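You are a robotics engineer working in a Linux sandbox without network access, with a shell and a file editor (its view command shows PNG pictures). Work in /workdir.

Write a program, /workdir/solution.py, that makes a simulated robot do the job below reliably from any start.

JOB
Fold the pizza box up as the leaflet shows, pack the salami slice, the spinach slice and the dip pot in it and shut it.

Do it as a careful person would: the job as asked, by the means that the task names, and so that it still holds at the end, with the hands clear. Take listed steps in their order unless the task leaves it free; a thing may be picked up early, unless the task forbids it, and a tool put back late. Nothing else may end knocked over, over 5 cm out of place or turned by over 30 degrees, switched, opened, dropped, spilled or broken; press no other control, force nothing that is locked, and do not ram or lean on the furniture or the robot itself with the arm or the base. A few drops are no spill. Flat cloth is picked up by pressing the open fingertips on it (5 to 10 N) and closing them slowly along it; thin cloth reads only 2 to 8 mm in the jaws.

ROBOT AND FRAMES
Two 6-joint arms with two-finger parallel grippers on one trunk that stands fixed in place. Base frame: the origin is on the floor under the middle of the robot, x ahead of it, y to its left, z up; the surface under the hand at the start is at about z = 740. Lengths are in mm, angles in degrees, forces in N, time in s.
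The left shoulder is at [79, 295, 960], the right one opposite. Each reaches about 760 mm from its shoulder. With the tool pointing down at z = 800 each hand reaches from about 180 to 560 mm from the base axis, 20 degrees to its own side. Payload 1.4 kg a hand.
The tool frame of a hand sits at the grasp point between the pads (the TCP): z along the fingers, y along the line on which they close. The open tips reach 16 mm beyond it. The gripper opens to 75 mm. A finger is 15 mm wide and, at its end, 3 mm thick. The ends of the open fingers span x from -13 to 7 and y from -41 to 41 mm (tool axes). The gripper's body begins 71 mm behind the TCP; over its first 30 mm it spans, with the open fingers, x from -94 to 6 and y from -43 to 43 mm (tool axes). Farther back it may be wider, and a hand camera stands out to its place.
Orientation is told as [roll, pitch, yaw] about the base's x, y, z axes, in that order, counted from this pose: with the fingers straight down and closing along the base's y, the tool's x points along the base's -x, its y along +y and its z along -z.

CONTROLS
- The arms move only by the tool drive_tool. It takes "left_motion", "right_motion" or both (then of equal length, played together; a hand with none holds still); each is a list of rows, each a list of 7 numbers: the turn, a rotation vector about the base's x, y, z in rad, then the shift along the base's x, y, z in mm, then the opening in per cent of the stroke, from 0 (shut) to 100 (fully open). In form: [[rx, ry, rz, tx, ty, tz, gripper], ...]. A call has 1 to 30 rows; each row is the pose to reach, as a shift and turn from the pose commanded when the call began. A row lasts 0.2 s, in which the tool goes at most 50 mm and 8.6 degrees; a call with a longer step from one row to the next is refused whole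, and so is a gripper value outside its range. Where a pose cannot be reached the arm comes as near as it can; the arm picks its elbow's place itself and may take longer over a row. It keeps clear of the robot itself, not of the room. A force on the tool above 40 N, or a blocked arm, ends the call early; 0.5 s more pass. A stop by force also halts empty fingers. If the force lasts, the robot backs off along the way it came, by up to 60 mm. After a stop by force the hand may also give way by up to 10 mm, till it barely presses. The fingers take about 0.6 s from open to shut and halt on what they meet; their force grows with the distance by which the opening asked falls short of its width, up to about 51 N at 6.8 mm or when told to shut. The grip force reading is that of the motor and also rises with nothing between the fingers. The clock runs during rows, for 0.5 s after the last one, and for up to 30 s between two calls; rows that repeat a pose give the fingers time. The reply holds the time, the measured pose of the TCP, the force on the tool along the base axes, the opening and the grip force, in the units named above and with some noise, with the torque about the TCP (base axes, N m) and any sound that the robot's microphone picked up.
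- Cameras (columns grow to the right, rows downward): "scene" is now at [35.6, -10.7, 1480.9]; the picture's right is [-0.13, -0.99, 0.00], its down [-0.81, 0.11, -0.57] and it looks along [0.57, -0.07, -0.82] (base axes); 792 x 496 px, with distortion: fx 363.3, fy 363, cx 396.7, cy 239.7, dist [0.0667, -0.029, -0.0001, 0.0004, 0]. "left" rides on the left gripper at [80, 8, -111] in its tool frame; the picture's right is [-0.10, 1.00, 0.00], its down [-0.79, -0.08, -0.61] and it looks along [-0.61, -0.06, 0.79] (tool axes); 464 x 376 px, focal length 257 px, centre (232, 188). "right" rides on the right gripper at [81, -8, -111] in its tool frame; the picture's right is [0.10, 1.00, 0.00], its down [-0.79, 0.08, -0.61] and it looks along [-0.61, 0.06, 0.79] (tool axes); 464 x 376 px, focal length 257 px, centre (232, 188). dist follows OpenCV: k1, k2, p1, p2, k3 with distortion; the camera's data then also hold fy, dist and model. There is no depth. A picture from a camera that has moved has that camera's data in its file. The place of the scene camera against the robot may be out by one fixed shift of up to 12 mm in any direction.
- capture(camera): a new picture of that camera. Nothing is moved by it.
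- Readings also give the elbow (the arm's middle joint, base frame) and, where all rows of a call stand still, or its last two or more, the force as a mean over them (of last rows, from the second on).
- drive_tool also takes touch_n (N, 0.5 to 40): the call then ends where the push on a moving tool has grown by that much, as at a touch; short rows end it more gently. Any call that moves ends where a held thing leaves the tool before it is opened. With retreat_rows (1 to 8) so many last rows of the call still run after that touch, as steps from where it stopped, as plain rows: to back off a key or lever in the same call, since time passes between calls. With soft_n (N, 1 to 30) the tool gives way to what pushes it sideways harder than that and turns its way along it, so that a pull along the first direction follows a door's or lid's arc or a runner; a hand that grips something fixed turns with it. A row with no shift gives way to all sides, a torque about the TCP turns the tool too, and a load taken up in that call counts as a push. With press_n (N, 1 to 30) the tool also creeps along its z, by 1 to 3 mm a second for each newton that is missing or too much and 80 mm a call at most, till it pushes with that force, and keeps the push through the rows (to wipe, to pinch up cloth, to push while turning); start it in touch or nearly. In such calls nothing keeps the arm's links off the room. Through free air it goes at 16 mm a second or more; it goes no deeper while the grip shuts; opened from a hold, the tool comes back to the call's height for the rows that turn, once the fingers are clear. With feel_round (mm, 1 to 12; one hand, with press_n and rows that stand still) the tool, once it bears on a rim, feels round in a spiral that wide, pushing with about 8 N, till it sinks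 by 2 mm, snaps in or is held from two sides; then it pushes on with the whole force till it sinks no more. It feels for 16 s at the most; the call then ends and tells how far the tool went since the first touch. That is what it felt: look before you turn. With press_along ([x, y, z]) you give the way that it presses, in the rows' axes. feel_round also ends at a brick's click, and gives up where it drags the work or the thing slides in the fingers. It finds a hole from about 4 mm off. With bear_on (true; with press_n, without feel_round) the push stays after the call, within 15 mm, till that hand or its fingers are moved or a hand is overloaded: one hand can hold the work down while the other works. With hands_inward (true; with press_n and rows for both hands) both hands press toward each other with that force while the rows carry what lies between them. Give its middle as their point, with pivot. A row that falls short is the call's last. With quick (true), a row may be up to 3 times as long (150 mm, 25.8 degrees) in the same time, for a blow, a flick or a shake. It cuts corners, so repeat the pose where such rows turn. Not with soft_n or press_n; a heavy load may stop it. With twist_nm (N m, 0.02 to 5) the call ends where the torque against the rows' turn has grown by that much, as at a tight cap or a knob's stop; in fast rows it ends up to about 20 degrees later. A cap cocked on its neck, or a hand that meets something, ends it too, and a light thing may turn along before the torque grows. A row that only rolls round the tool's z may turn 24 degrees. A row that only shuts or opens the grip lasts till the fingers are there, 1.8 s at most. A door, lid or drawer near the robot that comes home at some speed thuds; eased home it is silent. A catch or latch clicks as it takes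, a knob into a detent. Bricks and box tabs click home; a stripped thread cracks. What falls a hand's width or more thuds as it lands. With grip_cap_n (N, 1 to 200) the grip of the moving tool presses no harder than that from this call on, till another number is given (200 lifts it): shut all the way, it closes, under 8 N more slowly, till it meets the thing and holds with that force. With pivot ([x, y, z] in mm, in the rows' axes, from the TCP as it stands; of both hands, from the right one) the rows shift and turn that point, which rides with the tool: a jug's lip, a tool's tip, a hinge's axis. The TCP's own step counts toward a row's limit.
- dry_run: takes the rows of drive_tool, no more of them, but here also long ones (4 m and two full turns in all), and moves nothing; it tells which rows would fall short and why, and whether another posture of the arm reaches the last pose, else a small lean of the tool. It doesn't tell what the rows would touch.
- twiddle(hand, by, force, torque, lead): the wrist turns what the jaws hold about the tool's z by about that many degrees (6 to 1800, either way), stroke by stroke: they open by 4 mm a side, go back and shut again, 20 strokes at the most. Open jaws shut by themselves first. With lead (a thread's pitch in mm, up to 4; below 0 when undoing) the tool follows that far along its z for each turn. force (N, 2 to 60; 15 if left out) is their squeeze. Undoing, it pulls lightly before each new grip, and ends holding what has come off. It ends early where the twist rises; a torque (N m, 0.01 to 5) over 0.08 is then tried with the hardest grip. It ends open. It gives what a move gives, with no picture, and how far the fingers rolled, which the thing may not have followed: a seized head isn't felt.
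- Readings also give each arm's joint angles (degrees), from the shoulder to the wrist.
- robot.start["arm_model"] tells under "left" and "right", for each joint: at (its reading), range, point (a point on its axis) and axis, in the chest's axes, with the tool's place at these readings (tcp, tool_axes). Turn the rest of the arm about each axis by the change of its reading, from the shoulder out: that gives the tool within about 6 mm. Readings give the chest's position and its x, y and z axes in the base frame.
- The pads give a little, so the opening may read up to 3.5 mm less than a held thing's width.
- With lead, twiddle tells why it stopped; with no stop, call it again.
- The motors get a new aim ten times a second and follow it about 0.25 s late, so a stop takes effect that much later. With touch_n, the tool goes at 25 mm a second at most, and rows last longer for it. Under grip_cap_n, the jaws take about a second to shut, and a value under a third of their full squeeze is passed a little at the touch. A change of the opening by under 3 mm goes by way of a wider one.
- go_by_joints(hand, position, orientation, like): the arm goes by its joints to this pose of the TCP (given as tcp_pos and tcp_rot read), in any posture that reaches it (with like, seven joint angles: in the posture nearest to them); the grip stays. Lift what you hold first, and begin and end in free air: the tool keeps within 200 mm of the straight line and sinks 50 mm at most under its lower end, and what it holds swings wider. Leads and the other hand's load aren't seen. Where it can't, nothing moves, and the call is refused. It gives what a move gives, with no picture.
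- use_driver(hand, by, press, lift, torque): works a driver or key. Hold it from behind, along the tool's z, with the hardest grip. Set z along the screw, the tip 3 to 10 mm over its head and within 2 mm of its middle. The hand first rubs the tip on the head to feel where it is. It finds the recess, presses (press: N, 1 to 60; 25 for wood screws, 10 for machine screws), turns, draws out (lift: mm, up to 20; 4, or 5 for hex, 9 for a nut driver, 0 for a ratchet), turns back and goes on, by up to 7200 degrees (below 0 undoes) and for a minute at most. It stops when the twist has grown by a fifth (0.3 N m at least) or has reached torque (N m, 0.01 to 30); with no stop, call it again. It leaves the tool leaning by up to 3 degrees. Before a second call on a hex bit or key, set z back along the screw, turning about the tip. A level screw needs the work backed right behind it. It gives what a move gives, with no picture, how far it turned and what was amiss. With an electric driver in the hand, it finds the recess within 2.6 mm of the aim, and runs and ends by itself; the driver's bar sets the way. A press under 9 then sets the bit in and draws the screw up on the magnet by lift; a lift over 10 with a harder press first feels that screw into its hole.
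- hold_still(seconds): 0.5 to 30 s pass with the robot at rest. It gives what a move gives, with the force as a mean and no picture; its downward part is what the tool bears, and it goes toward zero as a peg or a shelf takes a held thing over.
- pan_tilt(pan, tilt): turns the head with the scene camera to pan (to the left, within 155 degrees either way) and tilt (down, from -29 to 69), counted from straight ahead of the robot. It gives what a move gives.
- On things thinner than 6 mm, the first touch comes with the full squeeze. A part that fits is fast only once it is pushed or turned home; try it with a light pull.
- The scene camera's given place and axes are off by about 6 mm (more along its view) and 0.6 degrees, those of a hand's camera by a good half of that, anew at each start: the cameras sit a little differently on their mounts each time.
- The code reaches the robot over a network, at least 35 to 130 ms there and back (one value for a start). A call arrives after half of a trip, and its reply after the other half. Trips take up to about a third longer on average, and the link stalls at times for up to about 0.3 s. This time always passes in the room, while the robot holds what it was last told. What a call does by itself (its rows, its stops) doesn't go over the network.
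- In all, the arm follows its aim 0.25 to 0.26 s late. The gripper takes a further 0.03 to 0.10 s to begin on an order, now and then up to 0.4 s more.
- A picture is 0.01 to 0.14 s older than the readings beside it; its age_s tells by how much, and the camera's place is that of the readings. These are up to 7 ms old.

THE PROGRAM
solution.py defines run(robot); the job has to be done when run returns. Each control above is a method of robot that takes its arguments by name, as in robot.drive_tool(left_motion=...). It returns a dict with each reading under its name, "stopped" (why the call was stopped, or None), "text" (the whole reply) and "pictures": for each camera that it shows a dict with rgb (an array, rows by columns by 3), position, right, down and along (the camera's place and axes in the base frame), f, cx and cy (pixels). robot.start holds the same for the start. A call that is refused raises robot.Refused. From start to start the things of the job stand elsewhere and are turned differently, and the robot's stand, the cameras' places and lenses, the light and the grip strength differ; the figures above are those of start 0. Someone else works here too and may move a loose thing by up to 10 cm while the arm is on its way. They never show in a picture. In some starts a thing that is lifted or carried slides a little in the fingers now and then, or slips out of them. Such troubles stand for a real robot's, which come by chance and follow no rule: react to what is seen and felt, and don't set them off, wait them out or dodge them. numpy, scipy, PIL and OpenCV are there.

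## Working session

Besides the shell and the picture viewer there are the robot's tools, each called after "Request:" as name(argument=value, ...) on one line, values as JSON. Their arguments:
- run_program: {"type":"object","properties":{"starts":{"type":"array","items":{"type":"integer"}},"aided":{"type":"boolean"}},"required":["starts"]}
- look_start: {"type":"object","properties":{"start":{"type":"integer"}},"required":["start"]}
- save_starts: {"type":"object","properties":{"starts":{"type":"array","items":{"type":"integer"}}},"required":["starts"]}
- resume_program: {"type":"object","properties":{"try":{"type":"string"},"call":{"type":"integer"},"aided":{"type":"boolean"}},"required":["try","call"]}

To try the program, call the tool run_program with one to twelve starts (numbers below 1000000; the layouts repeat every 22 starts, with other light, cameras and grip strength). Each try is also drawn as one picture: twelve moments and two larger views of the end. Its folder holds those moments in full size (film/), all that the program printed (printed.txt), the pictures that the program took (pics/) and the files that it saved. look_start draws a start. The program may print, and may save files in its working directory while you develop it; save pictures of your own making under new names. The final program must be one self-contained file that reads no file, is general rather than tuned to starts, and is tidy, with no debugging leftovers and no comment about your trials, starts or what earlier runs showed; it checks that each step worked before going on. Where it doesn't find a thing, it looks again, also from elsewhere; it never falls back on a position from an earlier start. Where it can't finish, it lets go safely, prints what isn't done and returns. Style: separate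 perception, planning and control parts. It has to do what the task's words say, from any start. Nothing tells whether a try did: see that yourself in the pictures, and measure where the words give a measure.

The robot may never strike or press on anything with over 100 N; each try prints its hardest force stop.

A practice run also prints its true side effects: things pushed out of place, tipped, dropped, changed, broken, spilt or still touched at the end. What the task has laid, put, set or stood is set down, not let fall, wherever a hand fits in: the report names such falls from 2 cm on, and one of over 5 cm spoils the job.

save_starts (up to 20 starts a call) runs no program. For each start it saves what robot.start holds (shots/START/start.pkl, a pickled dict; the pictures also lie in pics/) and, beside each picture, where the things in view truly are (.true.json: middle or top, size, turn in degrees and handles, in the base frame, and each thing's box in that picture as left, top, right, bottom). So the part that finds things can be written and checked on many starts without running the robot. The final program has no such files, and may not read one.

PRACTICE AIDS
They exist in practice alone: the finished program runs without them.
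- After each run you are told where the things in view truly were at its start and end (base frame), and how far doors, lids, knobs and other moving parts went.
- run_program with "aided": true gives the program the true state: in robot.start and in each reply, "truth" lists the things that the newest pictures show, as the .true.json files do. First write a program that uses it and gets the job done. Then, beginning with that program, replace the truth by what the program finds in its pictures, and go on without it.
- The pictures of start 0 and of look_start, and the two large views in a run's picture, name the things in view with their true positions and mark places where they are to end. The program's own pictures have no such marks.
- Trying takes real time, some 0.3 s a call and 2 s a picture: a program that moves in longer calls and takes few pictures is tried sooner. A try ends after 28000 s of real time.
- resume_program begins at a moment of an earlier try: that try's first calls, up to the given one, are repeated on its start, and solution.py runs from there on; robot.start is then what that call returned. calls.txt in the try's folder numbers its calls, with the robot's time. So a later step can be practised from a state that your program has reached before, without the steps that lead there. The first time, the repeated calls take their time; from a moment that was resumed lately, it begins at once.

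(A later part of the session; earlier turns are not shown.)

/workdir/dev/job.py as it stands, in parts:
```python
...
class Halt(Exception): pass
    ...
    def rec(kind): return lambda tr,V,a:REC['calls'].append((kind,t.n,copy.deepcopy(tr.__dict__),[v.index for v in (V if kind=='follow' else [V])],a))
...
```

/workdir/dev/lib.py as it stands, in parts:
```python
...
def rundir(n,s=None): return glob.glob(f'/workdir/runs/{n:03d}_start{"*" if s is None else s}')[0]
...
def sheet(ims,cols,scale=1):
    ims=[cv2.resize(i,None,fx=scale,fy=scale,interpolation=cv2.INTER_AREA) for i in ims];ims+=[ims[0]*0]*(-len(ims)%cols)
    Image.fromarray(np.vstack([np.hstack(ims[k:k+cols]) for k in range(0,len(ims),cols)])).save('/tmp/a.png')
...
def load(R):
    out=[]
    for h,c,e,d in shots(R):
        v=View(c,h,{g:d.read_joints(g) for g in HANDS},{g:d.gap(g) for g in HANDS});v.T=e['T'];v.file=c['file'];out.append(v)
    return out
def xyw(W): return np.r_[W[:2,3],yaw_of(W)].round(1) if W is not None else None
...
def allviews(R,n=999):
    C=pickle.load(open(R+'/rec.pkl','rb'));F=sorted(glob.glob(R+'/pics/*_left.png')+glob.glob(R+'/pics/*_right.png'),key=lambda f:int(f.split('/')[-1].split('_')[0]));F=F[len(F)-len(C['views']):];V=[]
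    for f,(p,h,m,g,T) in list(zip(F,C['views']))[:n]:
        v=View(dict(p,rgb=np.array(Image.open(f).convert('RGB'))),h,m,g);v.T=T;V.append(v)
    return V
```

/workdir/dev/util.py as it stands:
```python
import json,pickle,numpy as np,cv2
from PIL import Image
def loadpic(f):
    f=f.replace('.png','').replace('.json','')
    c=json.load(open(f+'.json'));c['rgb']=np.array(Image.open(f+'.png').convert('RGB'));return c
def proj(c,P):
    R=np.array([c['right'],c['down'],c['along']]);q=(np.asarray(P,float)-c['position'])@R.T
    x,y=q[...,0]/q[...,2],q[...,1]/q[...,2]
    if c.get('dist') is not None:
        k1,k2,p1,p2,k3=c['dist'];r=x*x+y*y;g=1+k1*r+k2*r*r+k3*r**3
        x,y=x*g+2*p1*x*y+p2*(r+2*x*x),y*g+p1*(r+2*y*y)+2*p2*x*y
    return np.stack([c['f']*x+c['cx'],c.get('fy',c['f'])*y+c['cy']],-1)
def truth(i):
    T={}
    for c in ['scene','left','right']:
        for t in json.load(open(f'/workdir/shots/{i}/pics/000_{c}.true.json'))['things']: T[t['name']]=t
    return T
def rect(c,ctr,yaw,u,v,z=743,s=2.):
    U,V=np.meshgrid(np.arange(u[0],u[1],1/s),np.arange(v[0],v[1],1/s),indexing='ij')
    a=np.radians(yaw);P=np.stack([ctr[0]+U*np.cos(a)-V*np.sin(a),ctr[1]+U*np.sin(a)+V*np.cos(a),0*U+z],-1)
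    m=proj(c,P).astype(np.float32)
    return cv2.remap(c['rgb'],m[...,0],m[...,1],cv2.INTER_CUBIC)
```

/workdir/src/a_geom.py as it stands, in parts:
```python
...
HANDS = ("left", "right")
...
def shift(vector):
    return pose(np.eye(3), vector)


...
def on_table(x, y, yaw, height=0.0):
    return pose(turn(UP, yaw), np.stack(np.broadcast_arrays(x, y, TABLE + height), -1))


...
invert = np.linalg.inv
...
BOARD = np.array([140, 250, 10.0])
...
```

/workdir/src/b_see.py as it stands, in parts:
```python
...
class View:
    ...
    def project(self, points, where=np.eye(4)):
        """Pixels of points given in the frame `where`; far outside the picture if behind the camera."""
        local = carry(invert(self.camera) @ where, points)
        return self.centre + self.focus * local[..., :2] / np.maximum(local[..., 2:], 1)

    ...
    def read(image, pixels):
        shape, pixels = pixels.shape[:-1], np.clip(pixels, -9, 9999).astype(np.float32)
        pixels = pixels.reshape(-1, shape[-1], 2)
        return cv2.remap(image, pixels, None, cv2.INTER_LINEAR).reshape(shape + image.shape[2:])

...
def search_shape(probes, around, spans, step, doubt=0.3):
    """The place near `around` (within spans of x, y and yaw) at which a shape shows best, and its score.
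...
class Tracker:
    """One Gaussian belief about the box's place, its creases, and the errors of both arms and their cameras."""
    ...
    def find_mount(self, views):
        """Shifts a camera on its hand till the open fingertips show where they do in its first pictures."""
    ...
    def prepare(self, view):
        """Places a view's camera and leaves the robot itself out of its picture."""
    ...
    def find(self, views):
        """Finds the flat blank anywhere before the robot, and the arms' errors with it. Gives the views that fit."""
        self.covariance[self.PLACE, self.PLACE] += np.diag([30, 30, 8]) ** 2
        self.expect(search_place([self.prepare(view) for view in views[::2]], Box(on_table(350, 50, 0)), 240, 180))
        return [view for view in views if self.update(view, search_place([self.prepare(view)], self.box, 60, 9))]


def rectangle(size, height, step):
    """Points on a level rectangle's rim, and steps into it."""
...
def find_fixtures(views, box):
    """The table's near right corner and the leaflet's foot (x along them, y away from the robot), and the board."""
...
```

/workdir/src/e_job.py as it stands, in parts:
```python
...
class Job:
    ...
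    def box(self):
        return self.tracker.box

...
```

```bash
cd /workdir; cat src/d_ctrl.py; cat dev/lib.py
```

```text
# =====================================================================================
# Control
# =====================================================================================

FULL_GRIP = 200


class Trouble(Exception):
    """A move or a step did not go as planned."""


class Impasse(Trouble):
    """Another attempt would be of no use."""


class Driver:
    """Turns keys into the robot's rows and keeps track of what each arm was last told."""

    DOWNWARD = np.diag([-1.0, 1, -1])

    def __init__(self, robot):
        self.robot, self.reply, self.heard = robot, robot.start, ""
        self.told = {hand: self.reading(hand) for hand in HANDS}
        self.opening = {hand: min(self.gap(hand), STROKE) for hand in HANDS}
        self.trim, self.adrift = {hand: np.zeros(6) for hand in HANDS}, set()

    def reading(self, hand):
        axes = Rotation.from_euler("xyz", self.reply[hand + "_tcp_rot"], degrees=True).as_matrix()
        return pose(axes @ self.DOWNWARD, self.reply[hand + "_tcp_pos"])

    def read_joints(self, hand):
        return IDEAL_ARMS[hand].joints(self.reading(hand) @ TIP)

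    def aim(self, hand):
        return IDEAL_ARMS[hand].joints(self.told[hand] @ TIP)

    def joints(self, hand):
        return ARMS[hand].from_motors(self.read_joints(hand))

    def tip(self, hand):
        return ARMS[hand].forward(self.joints(hand))

    def gap(self, hand):
        return self.reply[hand + "_finger_gap"]

    def play(self, ways, where, speed=30.0, **options):
        """Moves hands through their keys, given in the frame `where`, by at most `speed` mm a row."""
        aims = {}
        for hand, keys in ways.items():
            arm, keys = ARMS[hand], [key.placed(where) for key in keys]
            aims[hand] = [(arm.aim(arm.joints(key.tip()), key.force, key.point), key.gap - key.squeeze)
                          for key in keys]
        self.follow(aims, speed, **options)

    def settle(self, hand, key, where, within=1.0):
        """In free air, trims the aims until the hand, which friction holds back, stands at the key."""
        arm, goal = ARMS[hand], where @ key.tip()
        for _ in range(4):
            if max(apart(self.tip(hand), goal) / [within, 0.5 * within]) < 1:
                break
            self.trim[hand] = np.clip(self.trim[hand] + arm.joints(goal) - self.joints(hand), -1.5, 1.5)
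            self.play({hand: [key]}, where)

    def follow(self, aims, speed=45.0, **options):
        """Moves hands together through their pairs of joint aims and openings."""
        moments = [{hand: (IDEAL_ARMS[hand].forward(q + self.trim[hand]) @ invert(TIP), max(opening, 0))
                    for hand, (q, opening) in zip(aims, moment)} for moment in zip(*aims.values())]
        while moments:
            rows = self.rows(moments, speed)
            moments = rows[self.send(rows[:30], options):]

    def rows(self, moments, speed):
        rows, before = [], {hand: (self.told[hand], self.opening[hand]) for hand in HANDS}
        for after in moments:
            count = 1 + max(int(max(apart(before[hand][0], after[hand][0]) / [speed, 8])) for hand in after)
            for t in np.arange(1, count + 1) / count:
                rows.append({hand: (between(before[hand][0], after[hand][0], t),
                                    (1 - t) * before[hand][1] + t * after[hand][1]) for hand in after})
            before = after
        return rows

    def send(self, rows, options):
        """Gives the number of rows done. Card that gives way in the jaws ends a call early, which is no harm."""
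        motions = {}
        for hand in rows[0]:
            start = self.told[hand]
            motions[hand + "_motion"] = [
                [*np.radians(to_vector(goal[:3, :3] @ start[:3, :3].T)).tolist(), *(goal - start)[:3, 3].tolist(),
                 float(np.clip(100 * opening / STROKE, 0, 100))] for goal, opening in (row[hand] for row in rows)]
        try:
            self.hear(self.robot.drive_tool(**motions, **options))
        except self.robot.Refused as refusal:
            raise Trouble(f"a move was refused: {refusal}")
        row = re.search(r"row (\d+)", self.reply["stopped"] or "")
        done = min(max(int(row[1]), 1), len(rows)) if row else len(rows)
        for hand, (goal, opening) in rows[done - 1].items():
            self.told[hand], self.opening[hand] = goal, opening
        self.check()
        return done

    def hear(self, reply):
        self.reply = reply
        self.heard += reply["text"]

    def check(self):
        """After a stop, or a row that fell short, the robot counts from about where its hands really are."""
        stopped, short = self.reply["stopped"] or "", [hand for hand in HANDS if f"{hand} hand out of reach" in self.reply["text"]]
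        for hand in HANDS if stopped else short:
            self.told[hand] = self.reading(hand)
            self.adrift.add(hand)
        if short or stopped and "left the tool" not in stopped:
            raise Trouble(f"a move ended early: {stopped or 'out of reach'}")

    def anchor(self, hand):
        """In free air, tells the robot the very pose from which a hand's next rows count."""
        turned = Rotation.from_matrix(self.told[hand][:3, :3] @ self.DOWNWARD).as_euler("xyz", degrees=True)
        with contextlib.suppress(self.robot.Refused):
            self.hear(self.robot.go_by_joints(hand=hand, position=self.told[hand][:3, 3].tolist(), orientation=turned.tolist(),
                                              like=list(self.reply[hand + "_joint angles"])))
            self.adrift.discard(hand)

    def grip(self, hand, opening, **options):
        self.send([{hand: (self.told[hand], opening)}], options)

    def wait(self, seconds):
        self.hear(self.robot.hold_still(seconds=seconds))
        self.check()

    def snap(self, hand):
        picture = self.robot.capture(camera=hand)["pictures"][hand]
        return View(picture, hand, {each: self.read_joints(each) for each in HANDS}, {each: self.gap(each) for each in HANDS})


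class Hands(Driver):
    """Moves about the box: free travel, holding it with one hand while the other works, and looking at it."""

    def __init__(self, robot, tracker, room):
        super().__init__(robot)
        self.tracker, self.room, self.holding, self.unknown = tracker, room, {}, ()
        self.doubted = self.confirmed = False

    def obstacles(self, hand):
        """The other arm and the box, whose creases may have sprung back if they have not been seen since."""
        other, box = other_hand(hand), self.tracker.box
        shapes = [box.sprung(self.unknown, share) for share in np.linspace(0.4, 1, 7)]
        arm = bulk(ARMS[other], self.joints(other), self.aim(other), self.gap(other))
        return np.vstack([obstacles_of(arm, ARMS[other].radii), obstacles_of(carry(box.where, standing(*shapes)), 4)])

    def travel(self, hand, goal, gap):
        arm, self.trim[hand] = ARMS[hand], np.zeros(6)
        way = self.room.route(arm, self.joints(hand), np.asarray(goal, float), gap, self.obstacles(hand))
        self.follow({hand: [(arm.aim(q), gap) for q in [*way, way[-1], way[-1]]]}, grip_cap_n=FULL_GRIP)
        if hand in self.adrift:
            self.anchor(hand)

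    def park(self, *hands):
        for hand in hands:
            if np.abs(self.joints(hand) - PARKED).max() > 8:
                self.travel(hand, PARKED, self.opening[hand])

    def go(self, hand, key):
        self.travel(hand, ARMS[hand].joints(self.tracker.box.where @ key.tip()), key.gap)

    def do(self, hand, keys, speed=30.0, **options):
        """Plays keys given in the box frame, while a holding hand takes up their sideways push."""
        keys = [key.placed(self.tracker.box.where) for key in keys]
        ways = {other: [hold.but(force=hold.force - 0.8 * key.force * [1, 1, 0]) for key in keys]
                for other, hold in self.holding.items()}
        self.play({**ways, hand: keys}, np.eye(4), speed, **options)

    def make_sure(self, hand, unsure=1.5, load=None):
        """Makes sure by a close look, past the points of a load, that the box is still there."""
        view = self.tracker.prepare(self.snap(hand))
        if load is not None:
            view.hide(carry(self.tip(hand), 1.15 * load))
        if not self.tracker.refine(view, unsure) and not self.confirmed:
            self.doubted = True
            raise Trouble("the box is not where it was")

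    def approach(self, hand, hover, near=None, unsure=1.5):
        """Goes over the work, looks, and comes to rest near it."""
        self.go(hand, hover)
        self.make_sure(hand, unsure)
        if near:
            self.do(hand, [near], 20)
            self.settle(hand, near, self.tracker.box.where)

    def hold(self, hand, key):
        self.approach(hand, key.idle(70))
        self.do(hand, [key.idle(10), *key.touchdown()], 15)
        self.holding = {hand: key.placed(self.tracker.box.where)}

    def let_go(self):
        holding, self.holding = self.holding, {}
        for hand, key in holding.items():
            self.play({hand: [key.idle(), key.idle(8), key.idle(70)]}, np.eye(4), 20)

    def withdraw(self):
        """Frees the hands, a holding one last: each eases off, opens and backs out along its fingers."""
        for hand in sorted(HANDS, key=lambda hand: hand in self.holding):
            self.holding.pop(hand, None)
            self.trim[hand] = np.zeros(6)
            for height in (140, 40):
                tip, gap = invert(self.tracker.box.where) @ self.tip(hand), STROKE * (self.gap(hand) > 1)
                keys = [Key(carry(tip, -back * UP), tip[:3, :3], gap) for back in (2, 4, 6, 8, 10, 12, 30, 50, 70, 90)]
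                q, aim, gaps = postures(ARMS[hand], keys, self.tracker.box.where)
                keys = keys[:np.cumprod((ARMS[hand].slack(aim) > 1) & (self.room.margin(ARMS[hand], q, aim, gaps) > -4)).sum()]
                if tip[2, 3] < height and keys:
                    with contextlib.suppress(Trouble):
                        self.do(hand, keys, grip_cap_n=FULL_GRIP)

    def looks(self, target, count):
        """Yields a growing list of views of a point, each from another side."""
        views, free = [], [hand for hand in HANDS if hand not in self.holding]
        for _ in range(count):
            hand, q = viewpoint(self.room, target, views, {each: self.joints(each) for each in free},
                                {each: self.obstacles(each) for each in free})
            self.park(*set(free) - {hand})
            self.travel(hand, q, STROKE)
            views.append(self.tracker.prepare(self.snap(hand)))
            yield views

    def measure(self, *creases):
        """Finds where the box now lies and how far these creases are folded."""
        box, self.unknown = self.tracker.box, creases
        target = carry(box.where, box.cloud(creases or ["floor"]).mean(0) * [0.7, 0.8, 0.7])
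        if not any(len(views) > 1 and self.tracker.follow(views[-3:], creases) for views in self.looks(target, 6)):
            raise Trouble("the box cannot be made out")
        self.unknown = ()
        self.confirmed, self.doubted = self.doubted and max(apart(box.where, self.tracker.box.where)) < 5, False
import sys,glob,pickle,time;sys.path.insert(0,'/workdir/dev')
from util import loadpic,truth,Image
for f in sorted(glob.glob('/workdir/src/*.py')): exec(compile(open(f).read(),f,'exec'))
np.set_printoptions(suppress=True,linewidth=200,precision=2)
def campose(c): return pose(np.array([c['right'],c['down'],c['along']]).T,c['position'])
def rundir(n,s=None): return glob.glob(f'/workdir/runs/{n:03d}_start{"*" if s is None else s}')[0]
def shots(R,off=0):
    """(hand, picture, log entry, driver) for each hand picture of a run"""
    L=pickle.load(open(R+'/log.pkl','rb'));out=[];k=0
    for f in sorted(glob.glob(R+'/pics/*_left.png')+glob.glob(R+'/pics/*_right.png')):
        h=f[:-4].split('_')[-1];c=loadpic(f);c['file']=f
        for j in range(k,len(L)):
            d=Driver.__new__(Driver);d.reply=L[j]['o']
            if np.linalg.norm(carry(invert(d.reading(h)),c['position'])-[80.5,8*ARMS[h].side,-111])<1.5: out.append((h,c,L[min(j+1,len(L)-1)],d));k=j;break
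    return out
def overlay(view,box,span=3,zoom=1):
    im=np.clip(view.rgb*185*(.55+.45*view.free[...,None]),0,255).astype(np.uint8);im=cv2.resize(im,None,fx=zoom,fy=zoom,interpolation=cv2.INTER_CUBIC)
    o=Outline(view,box,1.6);s,f,e,n=o.match(view,box,span);p=view.project(o.points(box),box.where);good=f&(abs(((p-e)*n).sum(1))<1.6)
    for q,g in zip(p[s],good[s]): cv2.circle(im,tuple(((q+.5)*zoom*4-2).astype(int).tolist()),4,(0,200,0) if g else (255,0,0),-1,shift=2)
    return im
def sheet(ims,cols,scale=1):
    ims=[cv2.resize(i,None,fx=scale,fy=scale,interpolation=cv2.INTER_AREA) for i in ims];ims+=[ims[0]*0]*(-len(ims)%cols)
    Image.fromarray(np.vstack([np.hstack(ims[k:k+cols]) for k in range(0,len(ims),cols)])).save('/tmp/a.png')
def truebox(T):
    b=T['pizza box'];return Box(on_table(*b['centre'][:2],b['yaw'])).folded({n:T[n]['now'] for n in PANELS if n in T})
def load(R):
    out=[]
    for h,c,e,d in shots(R):
        v=View(c,h,{g:d.read_joints(g) for g in HANDS},{g:d.gap(g) for g in HANDS});v.T=e['T'];v.file=c['file'];out.append(v)
    return out
def xyw(W): return np.r_[W[:2,3],yaw_of(W)].round(1) if W is not None else None
def surveyed(i):
    V=load(rundir(50,i));t=Tracker()
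    for h in HANDS: t.find_mount([v for v in V if v.hand==h])
    ok=t.find(V);return t,V,ok
def restore(R,n):
    S=pickle.load(open(f'{R}/state_{n}.pkl','rb'));t=Tracker();t.__dict__.update(S['tracker']);t.calibrate_arms();room=Room();room.__dict__.update(S['room']);return t,room,S
def records(R,kind):
    C=pickle.load(open(R+'/rec.pkl','rb'));F=sorted(glob.glob(R+'/pics/*_left.png')+glob.glob(R+'/pics/*_right.png'),key=lambda f:int(f.split('/')[-1].split('_')[0]));F=F[len(F)-len(C['views']):]
    for k,n,d,idx,a in C['calls']:
        if k==kind:
            t=Tracker();t.__dict__.update(d);t.calibrate_arms()
            def views(idx=idx):
                V=[]
                for i in idx:
                    p,h,m,g,T=C['views'][i];v=View(dict(p,rgb=np.array(Image.open(F[i]).convert('RGB'))),h,m,g);v.T=T;V.append(t.prepare(v))
                return V
            yield n,t,views,a
def allviews(R,n=999):
    C=pickle.load(open(R+'/rec.pkl','rb'));F=sorted(glob.glob(R+'/pics/*_left.png')+glob.glob(R+'/pics/*_right.png'),key=lambda f:int(f.split('/')[-1].split('_')[0]));F=F[len(F)-len(C['views']):];V=[]
    for f,(p,h,m,g,T) in list(zip(F,C['views']))[:n]:
        v=View(dict(p,rgb=np.array(Image.open(f).convert('RGB'))),h,m,g);v.T=T;V.append(v)
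    return V
```

```bash
cd /workdir/dev; cat > b3.py <<'EOF'
exec(open('lib.py').read())
R=rundir(97,104)
V=allviews(R)
print(len(V))
t=Tracker()
for h in HANDS: t.find_mount([v for v in V[:8] if v.hand==h])
print(len(t.find(V[:8])), xyw(t.box.where))
T=V[0].T
for v in V:
    for k in v.T:
        if 'board' in k: print(k,v.T[k]);break
    else: continue
    break
W=[t.prepare(v) for v in V[:8]]
c,l,b=find_fixtures(W,t.box)
print(xyw(c),xyw(l),xyw(b))
around=c@shift([-220,250,0]);print(xyw(around))
rim,inward=rectangle(BOARD,BOARD[2],30)
im=lambda v:-v.wood-v.white
spans=(200,280,90)
for step,reach in ((16,12),(4,5)):
    around,score=search_shape([(v,im(v),rim,reach*inward) for v in W],around,spans,step,0.15);spans=np.minimum(spans,(24,24,8));print(xyw(around),score)
ims=[]
for v in W:
    a=np.clip(v.rgb*185*(.55+.45*v.free[...,None]),0,255).astype(np.uint8).copy()
    for p in v.project(rim,on_table(550,-278,-97)): cv2.circle(a,tuple(np.clip(p,-99,999).astype(int).tolist()),2,(0,255,0),-1)
    for p in v.project(rim,around): cv2.circle(a,tuple(np.clip(p,-99,999).astype(int).tolist()),2,(255,0,0),-1)
    ims.append(a)
sheet(ims,4)
EOF
./py b3.py; grep -n "^BOARD\|^FOODS\|^LEAFLET" ../src/*.py
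```

```text
24
8 [394.4  29.7  29.2]
dark wooden board {'name': 'dark wooden board', 'centre': [558.0, -288.0, 745.0], 'size': [140.0, 250.0, 10.0], 'yaw': -97.0, 'tilt': 0, 'foot_top_z': [740.0, 750.0]}
[ 241.2 -439.6  -91. ] [725.6  36.  -92.6] None
[ 495. -224.  -91.]
[ 510.2 -272.3 -103.8] 8.904056291079876
[ 514.1 -273.2  -97.4] 2.837326764000787
../src/a_geom.py:242:BOARD = np.array([140, 250, 10.0])
../src/a_geom.py:243:FOODS = {"salami slice": np.array([50, 112, 20.0]), "spinach slice": np.array([50, 112, 20.0]),
../src/a_geom.py:245:LEAFLET_FACE = turn(X, -20) @ UP
```

View /tmp/a.png

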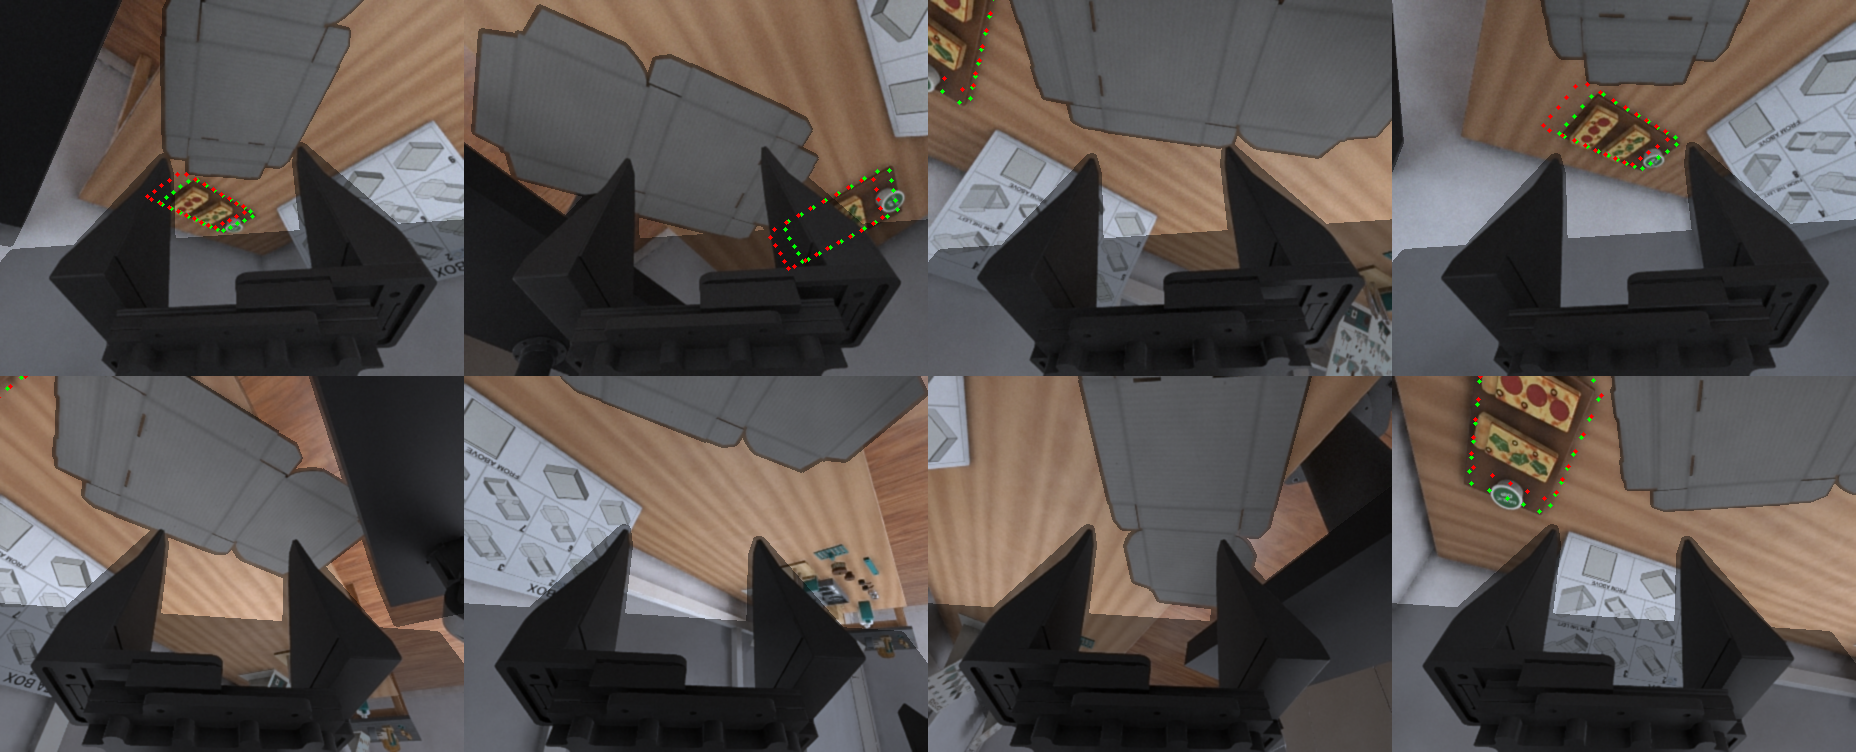

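```bash
cd /workdir/dev; cat >> b3.py <<'EOF'
ims=[]
for k in (3,7,0):
    v=W[k]
    a=np.clip(v.rgb*185*(.55+.45*v.free[...,None]),0,255).astype(np.uint8).copy()
    for p in v.project(rim,on_table(558,-288,-97)): cv2.circle(a,tuple(np.clip(p,-99,999).astype(int).tolist()),1,(0,255,0),-1)
    ims.append(a)
for k in (3,7,0):
    v=W[k];ims.append(np.repeat(np.clip((v.wood+v.white)*255,0,255).astype(np.uint8)[...,None],3,2))
sheet(ims,3,1.4)
print(search_shape([(v,im(v),rim,5*inward) for v in W],on_table(558,-288,-97),(24,24,8),4,0.15))
print(search_shape([(v,im(v),rim,12*inward) for v in W],on_table(558,-288,-97),(24,24,8),4,0.15))
EOF
./py b3.py
```

```text
24
8 [394.4  29.7  29.2]
dark wooden board {'name': 'dark wooden board', 'centre': [558.0, -288.0, 745.0], 'size': [140.0, 250.0, 10.0], 'yaw': -97.0, 'tilt': 0, 'foot_top_z': [740.0, 750.0]}
[ 241.2 -439.6  -91. ] [725.6  36.  -92.6] None
[ 495. -224.  -91.]
[ 510.2 -272.3 -103.8] 8.904056291079876
[ 514.1 -273.2  -97.4] 2.837326764000787
(array([[  -0.15,    0.99,    0.  ,  551.03],
       [  -0.99,   -0.15,    0.  , -279.08],
       [   0.  ,    0.  ,    1.  ,  740.  ],
       [   0.  ,    0.  ,    0.  ,    1.  ]]), np.float64(5.0637154959307775))
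(array([[  -0.09,    1.  ,    0.  ,  554.52],
       [  -1.  ,   -0.09,    0.  , -283.54],
       [   0.  ,    0.  ,    1.  ,  740.  ],
       [   0.  ,    0.  ,    0.  ,    1.  ]]), np.float64(12.83599828508165))
```

View /tmp/a.png

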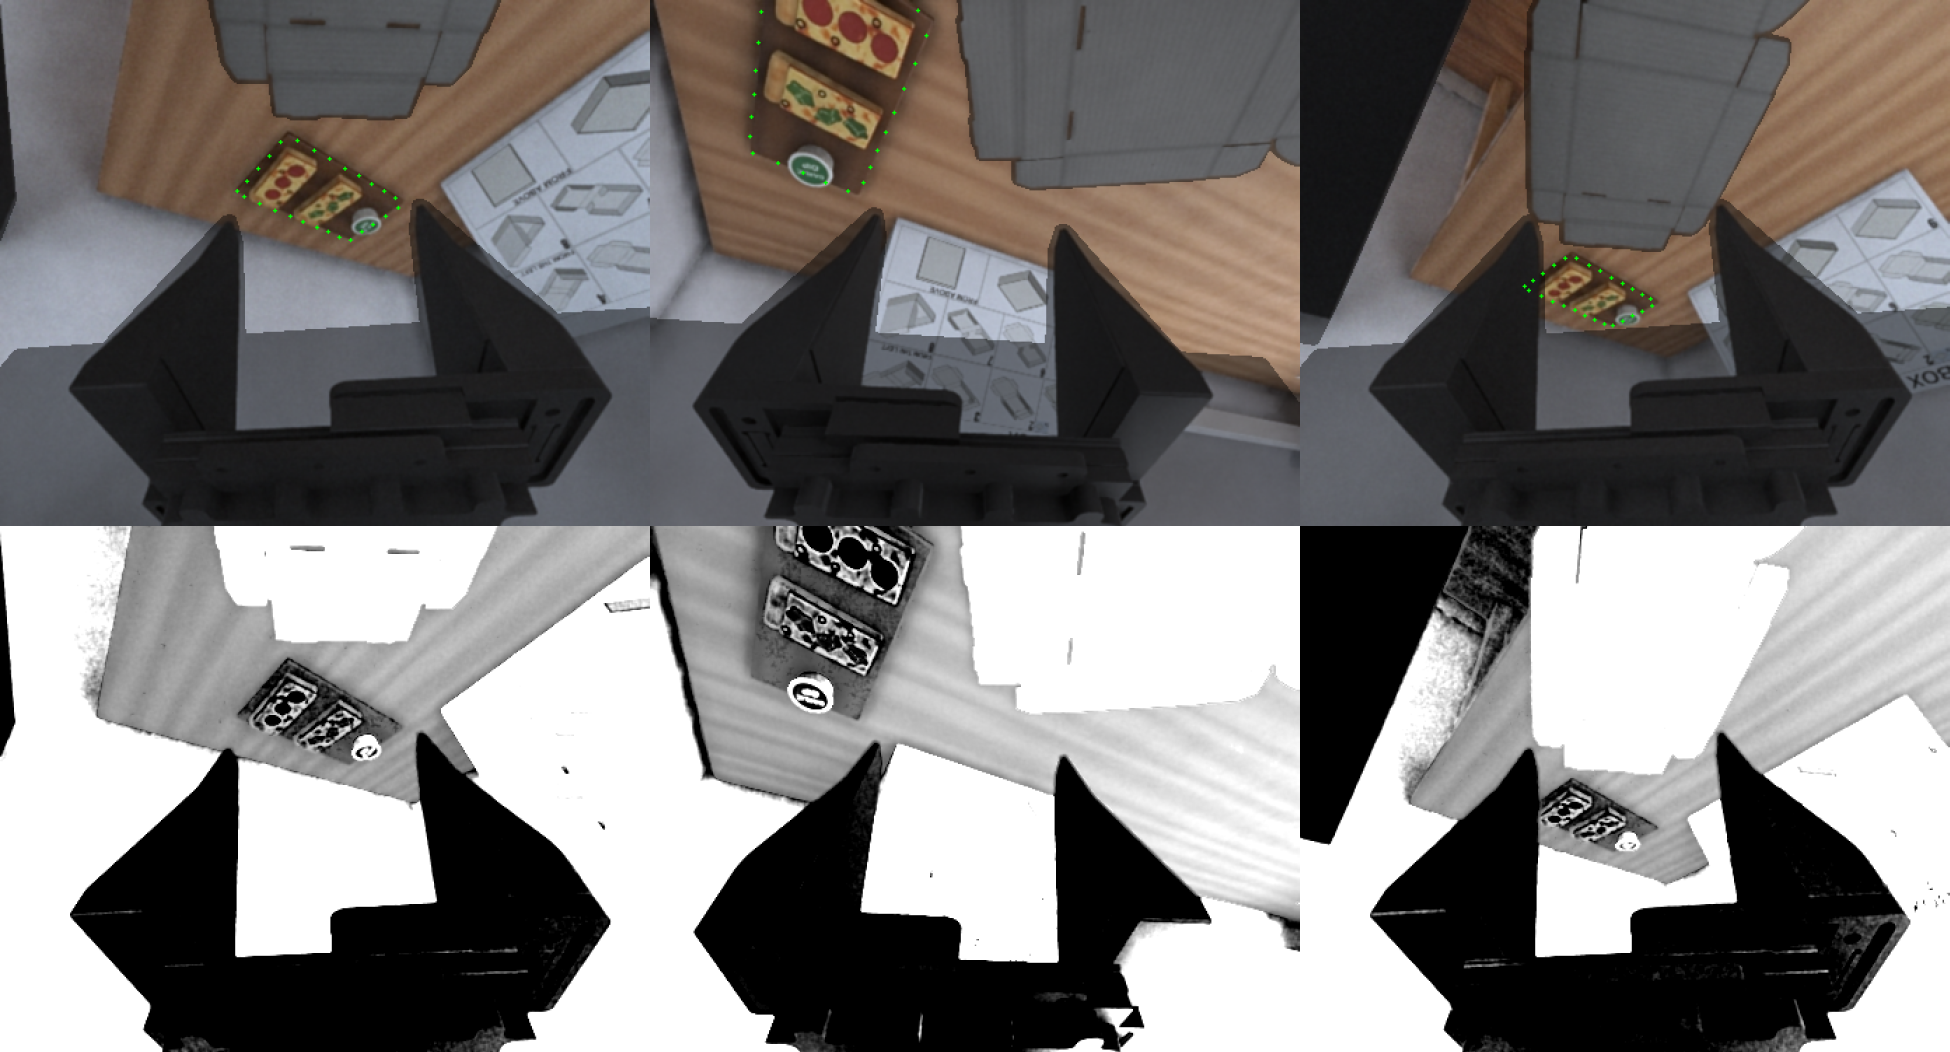

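```bash
cd /workdir/dev; cat > b4.py <<'EOF'
exec(open('lib.py').read())
import os
D=[];seen=set()
for R in sorted(glob.glob('/workdir/runs/*_start*'))[::-1]:
    n=int(R.split('/')[-1][:3]);s=int(R.split('start')[-1].split('_')[0]) 
    if n<50 or s in seen: continue
    try:
        V=allviews(R,8) if os.path.exists(R+'/rec.pkl') else load(R)[:8] if n==50 else None
        if V is None or len(V)<8 or [v.hand for v in V]!=['left']*4+['right']*4: continue
        if np.abs(V[0].motors['left']-Job.SURVEY['left'][0]).max()>8: continue
        t=Tracker()
        for h in HANDS: t.find_mount([v for v in V if v.hand==h])
        ok=t.find(V)
        b=[v.T['dark wooden board'] for v in V if v.T and 'dark wooden board' in v.T][0]
        W=[t.prepare(v) for v in V]
        c,l,bb=find_fixtures(W,t.box)
        tb=on_table(*b['centre'][:2],b['yaw'])
        seen.add(s);pickle.dump((s,W,c,tb),open(f'/tmp/bd_{s}.pkl','wb'))
        print(n,s,s%22,len(ok),xyw(invert(c)@tb),None if bb is None else xyw(invert(tb)@bb),flush=True)
    except Exception as e: print(R,repr(e))
EOF
time ./py b4.py
```

```text
97 99 11 7 [-139.2  217.8  173.6] [   4.8   -0.1 -180. ]
97 97 9 8 [-160.   115.9  113.2] [ -0.7   9.7 179.6]
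97 96 8 7 [-169.   241.1  176.2] [   2.8    3.3 -177.8]
97 93 5 8 [-181.5  130.3   75.2] [-5.6  0.3  1.6]
97 92 4 7 [-176.5  192.1  107.6] [   0.7    0.5 -179.6]
97 91 3 7 [-228.3  292.3 -144.4] [   8.3    4.2 -178.8]
97 89 1 7 [-184.2  264.5  -73.4] [ 1.7 -7.   1.4]
97 88 0 7 [-163.1  290.5   -8.4] [-7.7 -5.7  0.4]
97 108 20 8 [-199.7  247.9 -160.4] [ 12.6  -0.4 178. ]
97 104 16 8 [-157.1  314.1   -6. ] None
97 103 15 8 [-174.6  395.5  150. ] [ -1.6  10.  179.6]
97 102 14 8 [-192.8  282.5   39.6] [-13.1  -1.2  -1.2]
96 12 12 7 [-192.8  221.3 -179.8] [   3.2    4.2 -178.6]
96 0 0 7 [-164.4  290.2   -8.4] [-2.5 -5.1  2. ]
91 79 13 8 [-170.4  223.6 -147.4] [  8.3   3.8 179.4]
91 72 6 7 [-197.7  195.5   21.6] [-12.4  17.6  -0.8]
91 68 2 8 [-180.3  205.8  -75.4] [-2.2 -8.8  0.2]
91 66 0 7 [-162.   289.9   -8.4] [-9.  -1.3  0.4]
91 56 12 7 [-196.3  221.  -179.8] [  3.7   3.  179.8]
91 54 10 7 [-233.   193.7   -7.4] [-6.2 -0.1 -0.6]
91 53 9 8 [-159.9  121.3  113.2] [  1.6   6.6 179.6]
91 52 8 7 [-170.4  240.9  176.2] [  1.7  -1.  179. ]
91 51 7 7 [-180.   207.8  -71.8] [ 2.9 -5.5 -0.2]
91 48 4 7 [-177.1  192.3  107.6] [   0.4    1.3 -179.6]
91 45 1 7 [-182.   264.3  -73.4] [ 0.9 -9.1  1.4]
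90 50 6 7 [-201.8  195.9   21.6] [-10.6  16.2  -0.8]
90 44 0 7 [-164.6  290.1   -8.4] [-6.4 -1.1  0.4]
90 32 10 7 [-233.4  193.7   -7.4] [-5.8 -0.  -0.6]
89 57 13 8 [-171.1  223.7 -147.4] [  7.9   4.3 177.8]
89 47 3 7 [-228.1  292.4 -144.4] [   8.5    4.1 -178.8]
89 46 2 8 [-177.5  205.7  -75.4] [  0.9 -11.1  -1.4]
89 33 11 7 [-136.1  212.4  173.6] [  4.5   2.9 178.4]
89 31 9 8 [-163.8  119.2  111.6] [ -2.4   6.9 179.6]
89 30 8 7 [-169.2  245.4  176.2] [  6.8  -0.1 179. ]
89 29 7 8 [-180.   207.4  -71.8] [ 6.4 -1.2 -0.2]
89 27 5 8 [-183.6  130.6   73.6] [-5.7  6.   1.6]
89 23 1 7 [-183.2  264.6  -73.4] [-2.5 -8.2  1.4]
88 38 16 8 [-157.3  313.9   -6. ] [-8.9 -9.4 -0.4]
88 37 15 8 [-177.9  395.8  150. ] [ -0.4  12.5 179.6]
88 35 13 8 [-168.2  223.5 -147.4] [ 10.2   6.5 177.8]
88 28 6 7 [-200.7  195.8   21.6] [-11.5  16.7  -2.4]
88 26 4 7 [-175.8  192.6  107.6] [  -0.5    1.2 -179.6]
88 25 3 7 [-227.9  292.3 -144.4] [   8.6    3.9 -178.8]
88 24 2 8 [-180.5  205.9  -75.4] [-2.1 -8.5  0.2]
88 22 0 7 [-162.9  290.2   -8.4] [-8.1 -1.5  0.4]
Still running in the background as job /tmp/bash_jobs.1000/6dce004688be (pid 16938).
```

```bash
cd /workdir/dev; ./ov 97 | head -40; grep -n "class Roll" -A75 ../src/c_plan.py
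```

```text
102 ls:5 rs:5 iw:2 lfe:1 rfe:2 fw:1@318 lbe:8@363 P9
103 ls:10@24 rs:5 iw:2 lfe:1 rfe:1 fw:1@336 lbe:2 rbe:2 lf:4 llw:5 rlw:6@618 l:2@714 pack0:2@755 pack1:1@784 pack2:1@810 pack3:4@837 P3
104 P1
108 ls:5 rs:6@118 iw:2 lfe:1 rfe:2 fw:1@327 lbe:2 rbe:1 lf:5 llw:5 rlw:5 l:1@667 pack0:2@690 pack1:1@720 pack2:1@746 pack3:5@786 P4
88 ls:5 rs:5 iw:2 lfe:1 rfe:2 fw:1@263 lbe:2 rbe:2 lf:4 llw:5 rlw:5 l:1@628 pack0:2@698 pack1:1@731 pack2:3@756 pack3:4@813 P1
89 ls:5 rs:5 iw:4 lfe:1 rfe:2 fw:1@306 lbe:2 rbe:1 lf:4 llw:6@518 rlw:5 l:1@661 pack0:2@683 pack1:1@714 pack2:1@741 pack3:4@769 P2
91 ls:5 rs:6@98 iw:3 lfe:2 rfe:2 fw:1@332 lbe:2 rbe:1 lf:4 llw:5 rlw:6@587 l:1@673 pack0:2@694 pack1:1@739 pack2:1@762 pack3:4@787 P1
92 ls:8@24 rs:6@176 iw:2 lfe:1 rfe:2 fw:1@358 lbe:2 rbe:2 lf:6@503 llw:5 rlw:9@748 l:2@904 pack0:2@999 pack1:1@1045 pack2:2@1073 pack3:4@1123 P2
93 ls:5 rs:6@107 iw:2 lfe:1 rfe:4 fw:1@333 lbe:1 rbe:3 lf:4 llw:5 rlw:5 l:2@702 pack0:2@758 pack1:1@789 pack2:1@833 pack3:4@872 P5
96 ls:5 rs:5 iw:2 lfe:1 rfe:2 fw:1@270 lbe:3 rbe:2 lf:4 llw:4 rlw:5 l:3@622 pack0:3@682 pack1:1@768 pack2:1@804 pack3:4@830 P4
97 ls:5 rs:13@99 iw:6@311 lfe:3 rfe:2 fw:1@516 lbe:3 rbe:2 lf:4 llw:5 rlw:6@842 l:1@922 pack0:2@962 pack1:1@989 pack2:2@1016 pack3:4@1081 P5
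99 ls:5 rs:6@104 iw:2 lfe:1 rfe:2 fw:1@287 lbe:2 rbe:2 lf:4 llw:4 rlw:5 l:1@641 pack0:2@670 pack1:2@703 pack2:2@746 pack3:4@821 P3
133:class Roll(Flap):
134-    """Pushes the front wall up by the inner wall's raised edge, rolls that over the ears and pinches the two."""
135-
136-    LATCHED = {"front wall": 89.5, "wall top": 79, "inner wall": 100,
137-               "left side": 89, "right side": 89, "left front ear": 90, "right front ear": 90}
138-    PINCHED = {**LATCHED, "wall top": 58, "inner wall": 121}
139-
140-    def __init__(self, facing, tilt, slide, rest):
141-        super().__init__("front wall", facing, tilt, slide)
142-        wall, top, inner = (rest[name] for name in ("front wall", "wall top", "inner wall"))
143-        if top + inner < 65:
144-            self.come = [self.at(-122, 70, -24, 0), self.at(-120, 8, -24, 0)]
145-            self.up = [self.at(-116, 0, -24, 0, 0, -1), self.at(-102, 0, -24, 0, 2, 0)]
146-            self.up += [self.under(angle, top + inner) for angle in np.linspace(0, 78, 14)]
147-            self.over = [self.upon(bend) for bend in np.linspace(38, 140, 14)]
148-            last = self.over[-1]
149-            tip = np.array([(self.origin - last.point) @ self.out, last.point[2] - CARD / 2])
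150-            for t in np.linspace(0, 1, 9)[1:]:
151-                place = tip + ([8.5, 17] - tip) * [t, min(1, 1.5 * t)]
152-                self.over.append(self.at(*place, 0, last.gap + (10 - last.gap) * t, last.force[1] * (1 - t), -7))
153-        else:
154-            touch = self.behind(wall, 12, -20, STROKE)
155-            self.come = [touch.moved(12 * self.out + 55 * UP), touch.moved(12 * self.out)]
156-            self.up = [touch, *sweep(self.behind, [(wall, 12, -20, STROKE, 0, 0), (90, 12, -20, STROKE, 6, 0)], 8)]
157-            self.over = sweep(self.behind, [(90, 12, -20, STROKE, 6, 0), (90, 12, -20, 42, 6, 0), (90, 14, -5, 40, 6, 5),
158-                                            (90, 24, 0, 34, 5, 10), (90, 34, 0, 20, 3, 10)])
159-        self.leave = [self.astride(12, 9), *(self.astride(14, gap) for gap in (24, 40, 56, 70, 70, 70)), self.astride(80, 70)]
160-
161-    @staticmethod
162-    def way(angle):
163-        return np.array([-cosd(angle), sind(angle)])
164-
165-    def section(self, wall, top, inner, along):
166-        """The inset and height of a point on the inner wall."""
167-        return 49 * self.way(wall) + 7 * self.way(wall + top) + along * self.way(wall + top + inner)
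168-
169-    def at(self, inset, height, lean, gap, inward=0.0, upward=0.0):
170-        return self.key(inset, lean, gap, -upward, inward).but(point=self.origin - inset * self.out + height * UP)
171-
172-    def under(self, wall, raised):
173-        """Shut fingers push the rising walls on by the inner wall's edge."""
174-        lean = np.interp(wall, [30, 78], [-24, -15])
175-        edge = self.section(wall, min(wall, 6), max(raised, 16 + min(wall, 14)), 47)
176-        return self.at(*(edge - 11 * self.way(90 + lean) - 7 * self.way(180 + lean)), lean, 0,
177-                       np.interp(wall, [0, 40, 78], [5, 3.5, 3]), np.interp(wall, [0, 15, 70], [0, 1.5, 0]))
178-
179-    def upon(self, bend):
180-        """The inner fingertip bends the inner wall down and keeps the front wall upright by friction."""
181-        top = np.interp(bend, [38, 74, 180], [7, 16, 90])
182-        tip = self.section(84, top, bend - top, 37) - np.interp(bend, [35, 90], [4, 1.5]) * self.way(174 + bend)
183-        lever = tip - self.section(84, top, 0, 0)
184-        torques = [280, np.interp(bend - top, [16, 46, 140], [0, 240, 420])]
185-        force = np.linalg.solve([[tip[1], -tip[0]], [lever[1], -lever[0]]], torques)
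186-        gap = max(0, tip[0] + np.interp(bend, [35, 100], [-25, 24]))
187-        return self.at(*tip, np.interp(bend, [35, 100], [-15, 0]), gap, *force)
188-
189-    def behind(self, wall, below, lean, gap, inward=0.0, down=0.0):
190-        """The outer finger against the top of a front wall that has sprung back, its tip that far below it."""
191-        tip = 49 * self.way(wall) + 2 * self.way(wall - 90) - below * self.way(90 + lean)
192-        return self.at(*tip, lean, gap, inward, -down).but(finger=-self.inner)
193-
194-    def astride(self, height, gap, inward=0.0, upward=0.0):
195-        return self.at(3.5, height, 0, gap, inward, upward).but(finger=0)
196-
197-    def seat(self, gap, height):
198-        """From a pinch of that width and height, the jaws ease off, slide down the two walls and close again."""
199-        wide, low = np.clip(max(gap + 6, height - 15), 16, 30), max(12, height - 22)
200-        return [*(self.astride(low + above, wide, 3, -10) for above in (16, 12, 8, 4, 0, 0, 0, 0)),
201-                *[self.astride(low, 9, 1, -6)] * 6]
202-
203-    def outline(self):
204-        return [self.come[0], *self.up[::5], *self.over[4::4], self.leave[-1], self.seat(0, 0)[-1]]
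205-
206-
207-def pointing(heading, tilt, roll):
208-    """Tool axes: fingers down, slanted by `tilt` toward `heading`; at no roll the camera trails."""
```

```bash
cd /workdir/dev; ALL=1 W=260 ./lf 97 102 316 365
```

```text
316 l g74/0 F0,-1,0 @48,182,428
317 r g75/0 F0,1,0 @-56,-172,170
M 318 l122/123~0 r257/269~1 l122/123~0 r256/269~1 err -3,2,-0.0 rfe 85(85)
== 318 roll the front wall clock 763
A right 8.5 cost 4.0 6s
319 r g75/0 F0,1,-1 @-250,-345,425
320 l g0/36 F0,0,0 @-51,66,73
R 321 l69/70~0 err -3,1,0.0
322 l g0/36 F-1,1,17 @-51,68,4
323 r g0/44 F0,-1,1 @-37,-219,74
R 324 r166/186~1 err -3,2,0.5
325 l g0/36 F0,0,17 @-51,68,4 r g0/44 F0,0,2 @-34,-217,12
326 r g0/45 F0,-1,1 @-37,-215,9
327 l g0/35 F-1,1,17 @-51,67,4 r g0/45 F-1,-1,1 @-37,-81,89 lfe=88 fw=84 wt=8 iw=34 rfe=88
328 l g0/36 F0,0,18 @-52,68,3 r g24/46 F-4,-2,18 @-40,-86,37 lfe=90 ls=84 rs=84 fw=90 wt=20 iw=115 rfe=90
329 l g0/36 F0,1,17 @-51,68,3 r g9/17 F2,0,9 @-43,-90,20 ls=88 rs=88 fw=91 wt=55 iw=123
330 l g0/36 F-1,0,0 @-54,68,72 pb=332,120,30 fw=90 wt=58 iw=121 stopped in row 7 (right hand): the held thing left the tool; the commanded pose is now the measured one
331 l g0/36 F-5,6,-4 @96,-73,244 wt=59 iw=120
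332 l g0/36 F-1,2,0 @71,-89,106
R 334 l71/77~0 err -1,2,0.1
335 l g0/36 F1,-2,0 @71,-89,65
336 l g0/36 F-3,2,-1 @70,-88,60
337 l g0/36 F-7,6,1 @72,-87,60
338 l g0/35 F3,-2,-1 @71,-89,62
339 l g0/36 F1,-1,0 @72,-90,57
341 l g0/35 F0,0,4 @73,-90,55 wt=60
342 pb=331,120,30
343 l g0/36 F1,-2,8 @73,-91,54
344 iw=119
345 l g0/36 F1,-1,14 @73,-90,53
346 wt=61
347 l g0/36 F-2,3,17 @73,-90,52
349 l g0/35 F1,1,21 @74,-90,51 iw=118
351 l g0/35 F1,-1,24 @73,-90,51 wt=62 iw=117
352 wt=64 iw=116
353 l g0/35 F-1,2,26 @74,-89,50 wt=67 iw=113
354 wt=72 iw=108
355 l g0/36 F2,-3,-1 @70,-90,91 wt=73
356 l g0/36 F0,0,2 @48,183,428
357 r g70/0 F-1,0,-1 @-39,-89,73 wt=71
358 r g75/0 F-2,0,0 @-13,-100,165
361 r g75/0 F1,-1,1 @-248,-342,423
362 l g75/0 F0,0,1 @33,31,198
M 363 r110/113~0 l143/167~0 r152/154~0 l103/122~1 r107/109~0 l144/168~0 err -2,-1,0.0 fw 92(90) wt 42(71) iw 106(108)
== 363 fold the left back ear clock 875
ST 10.8 430,60,30.0
SL left [-92.02357219 -40.          31.49543085] 9 430,60,30.0
364 l g24/0 F0,1,1 @-95,-41,102
R 365 l78/85~0 err -2,1,-0.0 wt 79(71) iw 100(108)
```

```bash
cd /workdir/dev; grep -n "def roll_task" -A32 ../src/c_plan.py; grep -n "def pointing" -A45 ../src/c_plan.py
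```

```text
587:def roll_task(box):
588-    moves = [(Roll(facing, tilt, slide, box.angles), abs(tilt) * 0.15 + abs(slide) * 0.03)
589-             for facing in (1, -1) for tilt in range(-20, 21, 10) for slide in (-35, 0, 35)]
590-    holds = floor_holds(16, (15, 40, 65), box, box.folded({"front wall": 84, "wall top": 30, "inner wall": 66}))
591-    axes = [pointing(heading, tilt, roll) for heading in range(0, 360, 30) for tilt in (8, 16, 24) for roll in range(-180, 180, 15)]
592-    presses = [Key(np.array([x, -91, 54.0]), each, 0, -25 * UP) for x in (-72, -55, 55, 72) for each in axes if abs(each[0, 0]) < 0.6]
593-    return Task(options_for(moves), cloud_of(box), [(holds, slice(None)), (presses, slice(-1, None))],
594-                np.vstack([BEARING, [(-35, -210, 0), (35, -210, 0)]]))
595-
596-
597-def raise_task(room, box):
598-    def check(option, place):
599-        return room.margins(option.hand, option.move.lift + option.move.push + option.move.leave, place).min()
600-
601-    moves = [(Raise(facing, tilt, -facing * slide, -facing * swing), np.abs([tilt, slide, swing]) @ [0.2, 0.03, 0.1])
602-             for facing, tilt, slide, swing in grid((1, -1), (-10, 0, 10, 20), (-40, 0, 30, 60), (-17, 0, 17, 32))]
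603-    stages = [box.folded({"back wall": wall, "lid": lid}) for wall, lid in ((0, 0), (0, 20), (0, 45), (88, 28))]
604-    return Task(options_for(moves), cloud_of(*stages), [(floor_holds(17, (-40, -20, 0), stages[-1]), slice(None))], check=check)
605-
606-
607-def shut_task(box):
608-    """A lid whose flap is in already needs only be pressed home."""
609-    if box.angles["back wall"] + box.angles["lid"] >= Shut.TUCKED:
610-        presses = [(Key(np.array([0, -50, 52.0]), pointing(heading, tilt, roll), 0, -3 * UP), tilt * 0.1)
611-                   for heading in range(0, 360, 60) for tilt in (10, 30) for roll in (-60, 60)]
612-        options = [Option(hand, key, [key, key.idle(70)], cost) for key, cost in presses for hand in HANDS]
613-        return Task(options, cloud_of(box), needs=BEARING[:4] * 1.4)
614-    overhang = np.interp(box.angles["back wall"] + box.angles["lid"], [45, 60, 90], [125, 72, 0])
615-    moves = [(Shut(tilt, overhang), abs(tilt) * 0.2) for tilt in range(-30, 31, 10)]
616-    tucks = [Tuck(facing, tilt, slide) for facing in (1, -1) for tilt in range(-30, 31, 10) for slide in (-48, 48)]
617-    return Task(options_for(moves), cloud_of(box), [(tucks, slice(-3, None))], BEARING[:4] * 1.4)
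618-
619-
207:def pointing(heading, tilt, roll):
208-    """Tool axes: fingers down, slanted by `tilt` toward `heading`; at no roll the camera trails."""
209-    return turn(UP, heading) @ turn(Y, -tilt) @ np.diag([-1.0, 1, -1]) @ turn(UP, roll)
210-
211-
212-class Ear:
213-    """The hand pinches an ear from above and turns about its crease, which keeps the side wall steady."""
214-
215-    RADIUS, HEIGHT, SIDE = 33.0, 29.0, 84.0
216-
217-    def __init__(self, name, facing, tilt, first, last):
218-        self.first, self.last = first, last
219-        sx, sy = np.sign(PANELS[name].crease[:2])
220-        self.root = pose(turn(Y, sx * (90 - self.SIDE)), [91.5 * sx, 93.5 * sy, CARD / 2])
221-        self.sense, self.ahead = sx * sy, sy * Y
222-        self.upright = frame(self.ahead * sind(tilt) - UP * cosd(tilt), facing * self.ahead)
223-        self.radius = self.RADIUS + 4 * facing + 0.45 * max(0, tilt + 6 * facing - 4)
224-
225-    def key(self, angle, gap=None):
226-        key = Key(self.radius * self.ahead + self.HEIGHT * UP, self.upright, gap or CARD, squeeze=0 if gap else STROKE)
227-        return key.placed(self.root @ pose(turn(UP, self.sense * angle), NOWHERE))
228-
229-    def hover(self):
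230-        return self.key(self.first, 36).idle(50)
231-
232-    def reach(self):
233-        return [self.key(self.first, gap) for gap in (36, 36, 24, 12)]
234-
235-    def fold(self, first, last):
236-        return [self.key(angle) for angle in np.linspace(first, last, int(abs(last - first) / 7) + 2)]
237-
238-    def leave(self):
239-        """Goes back with the ear to about its rest before opening."""
240-        rest = 0.66 * (self.last - 16)
241-        keys = [self.key(rest, gap) for gap in (8, 16, 24, 32, 32)]
242-        return self.fold(self.last, rest + 4) + keys + [keys[-1].idle(50)]
243-
244-    def outline(self):
245-        return [self.hover(), *self.fold(self.first, self.last)[:-1:4], self.key(self.last), self.leave()[-1]]
246-
247-
248-def sweep(key, stations, steps=4):
249-    """Keys made from values that run evenly from station to station."""
250-    return [key(*values) for a, b in zip(stations, stations[1:]) for values in np.linspace(a, b, steps + 1)[1:]]
251-
252-
```

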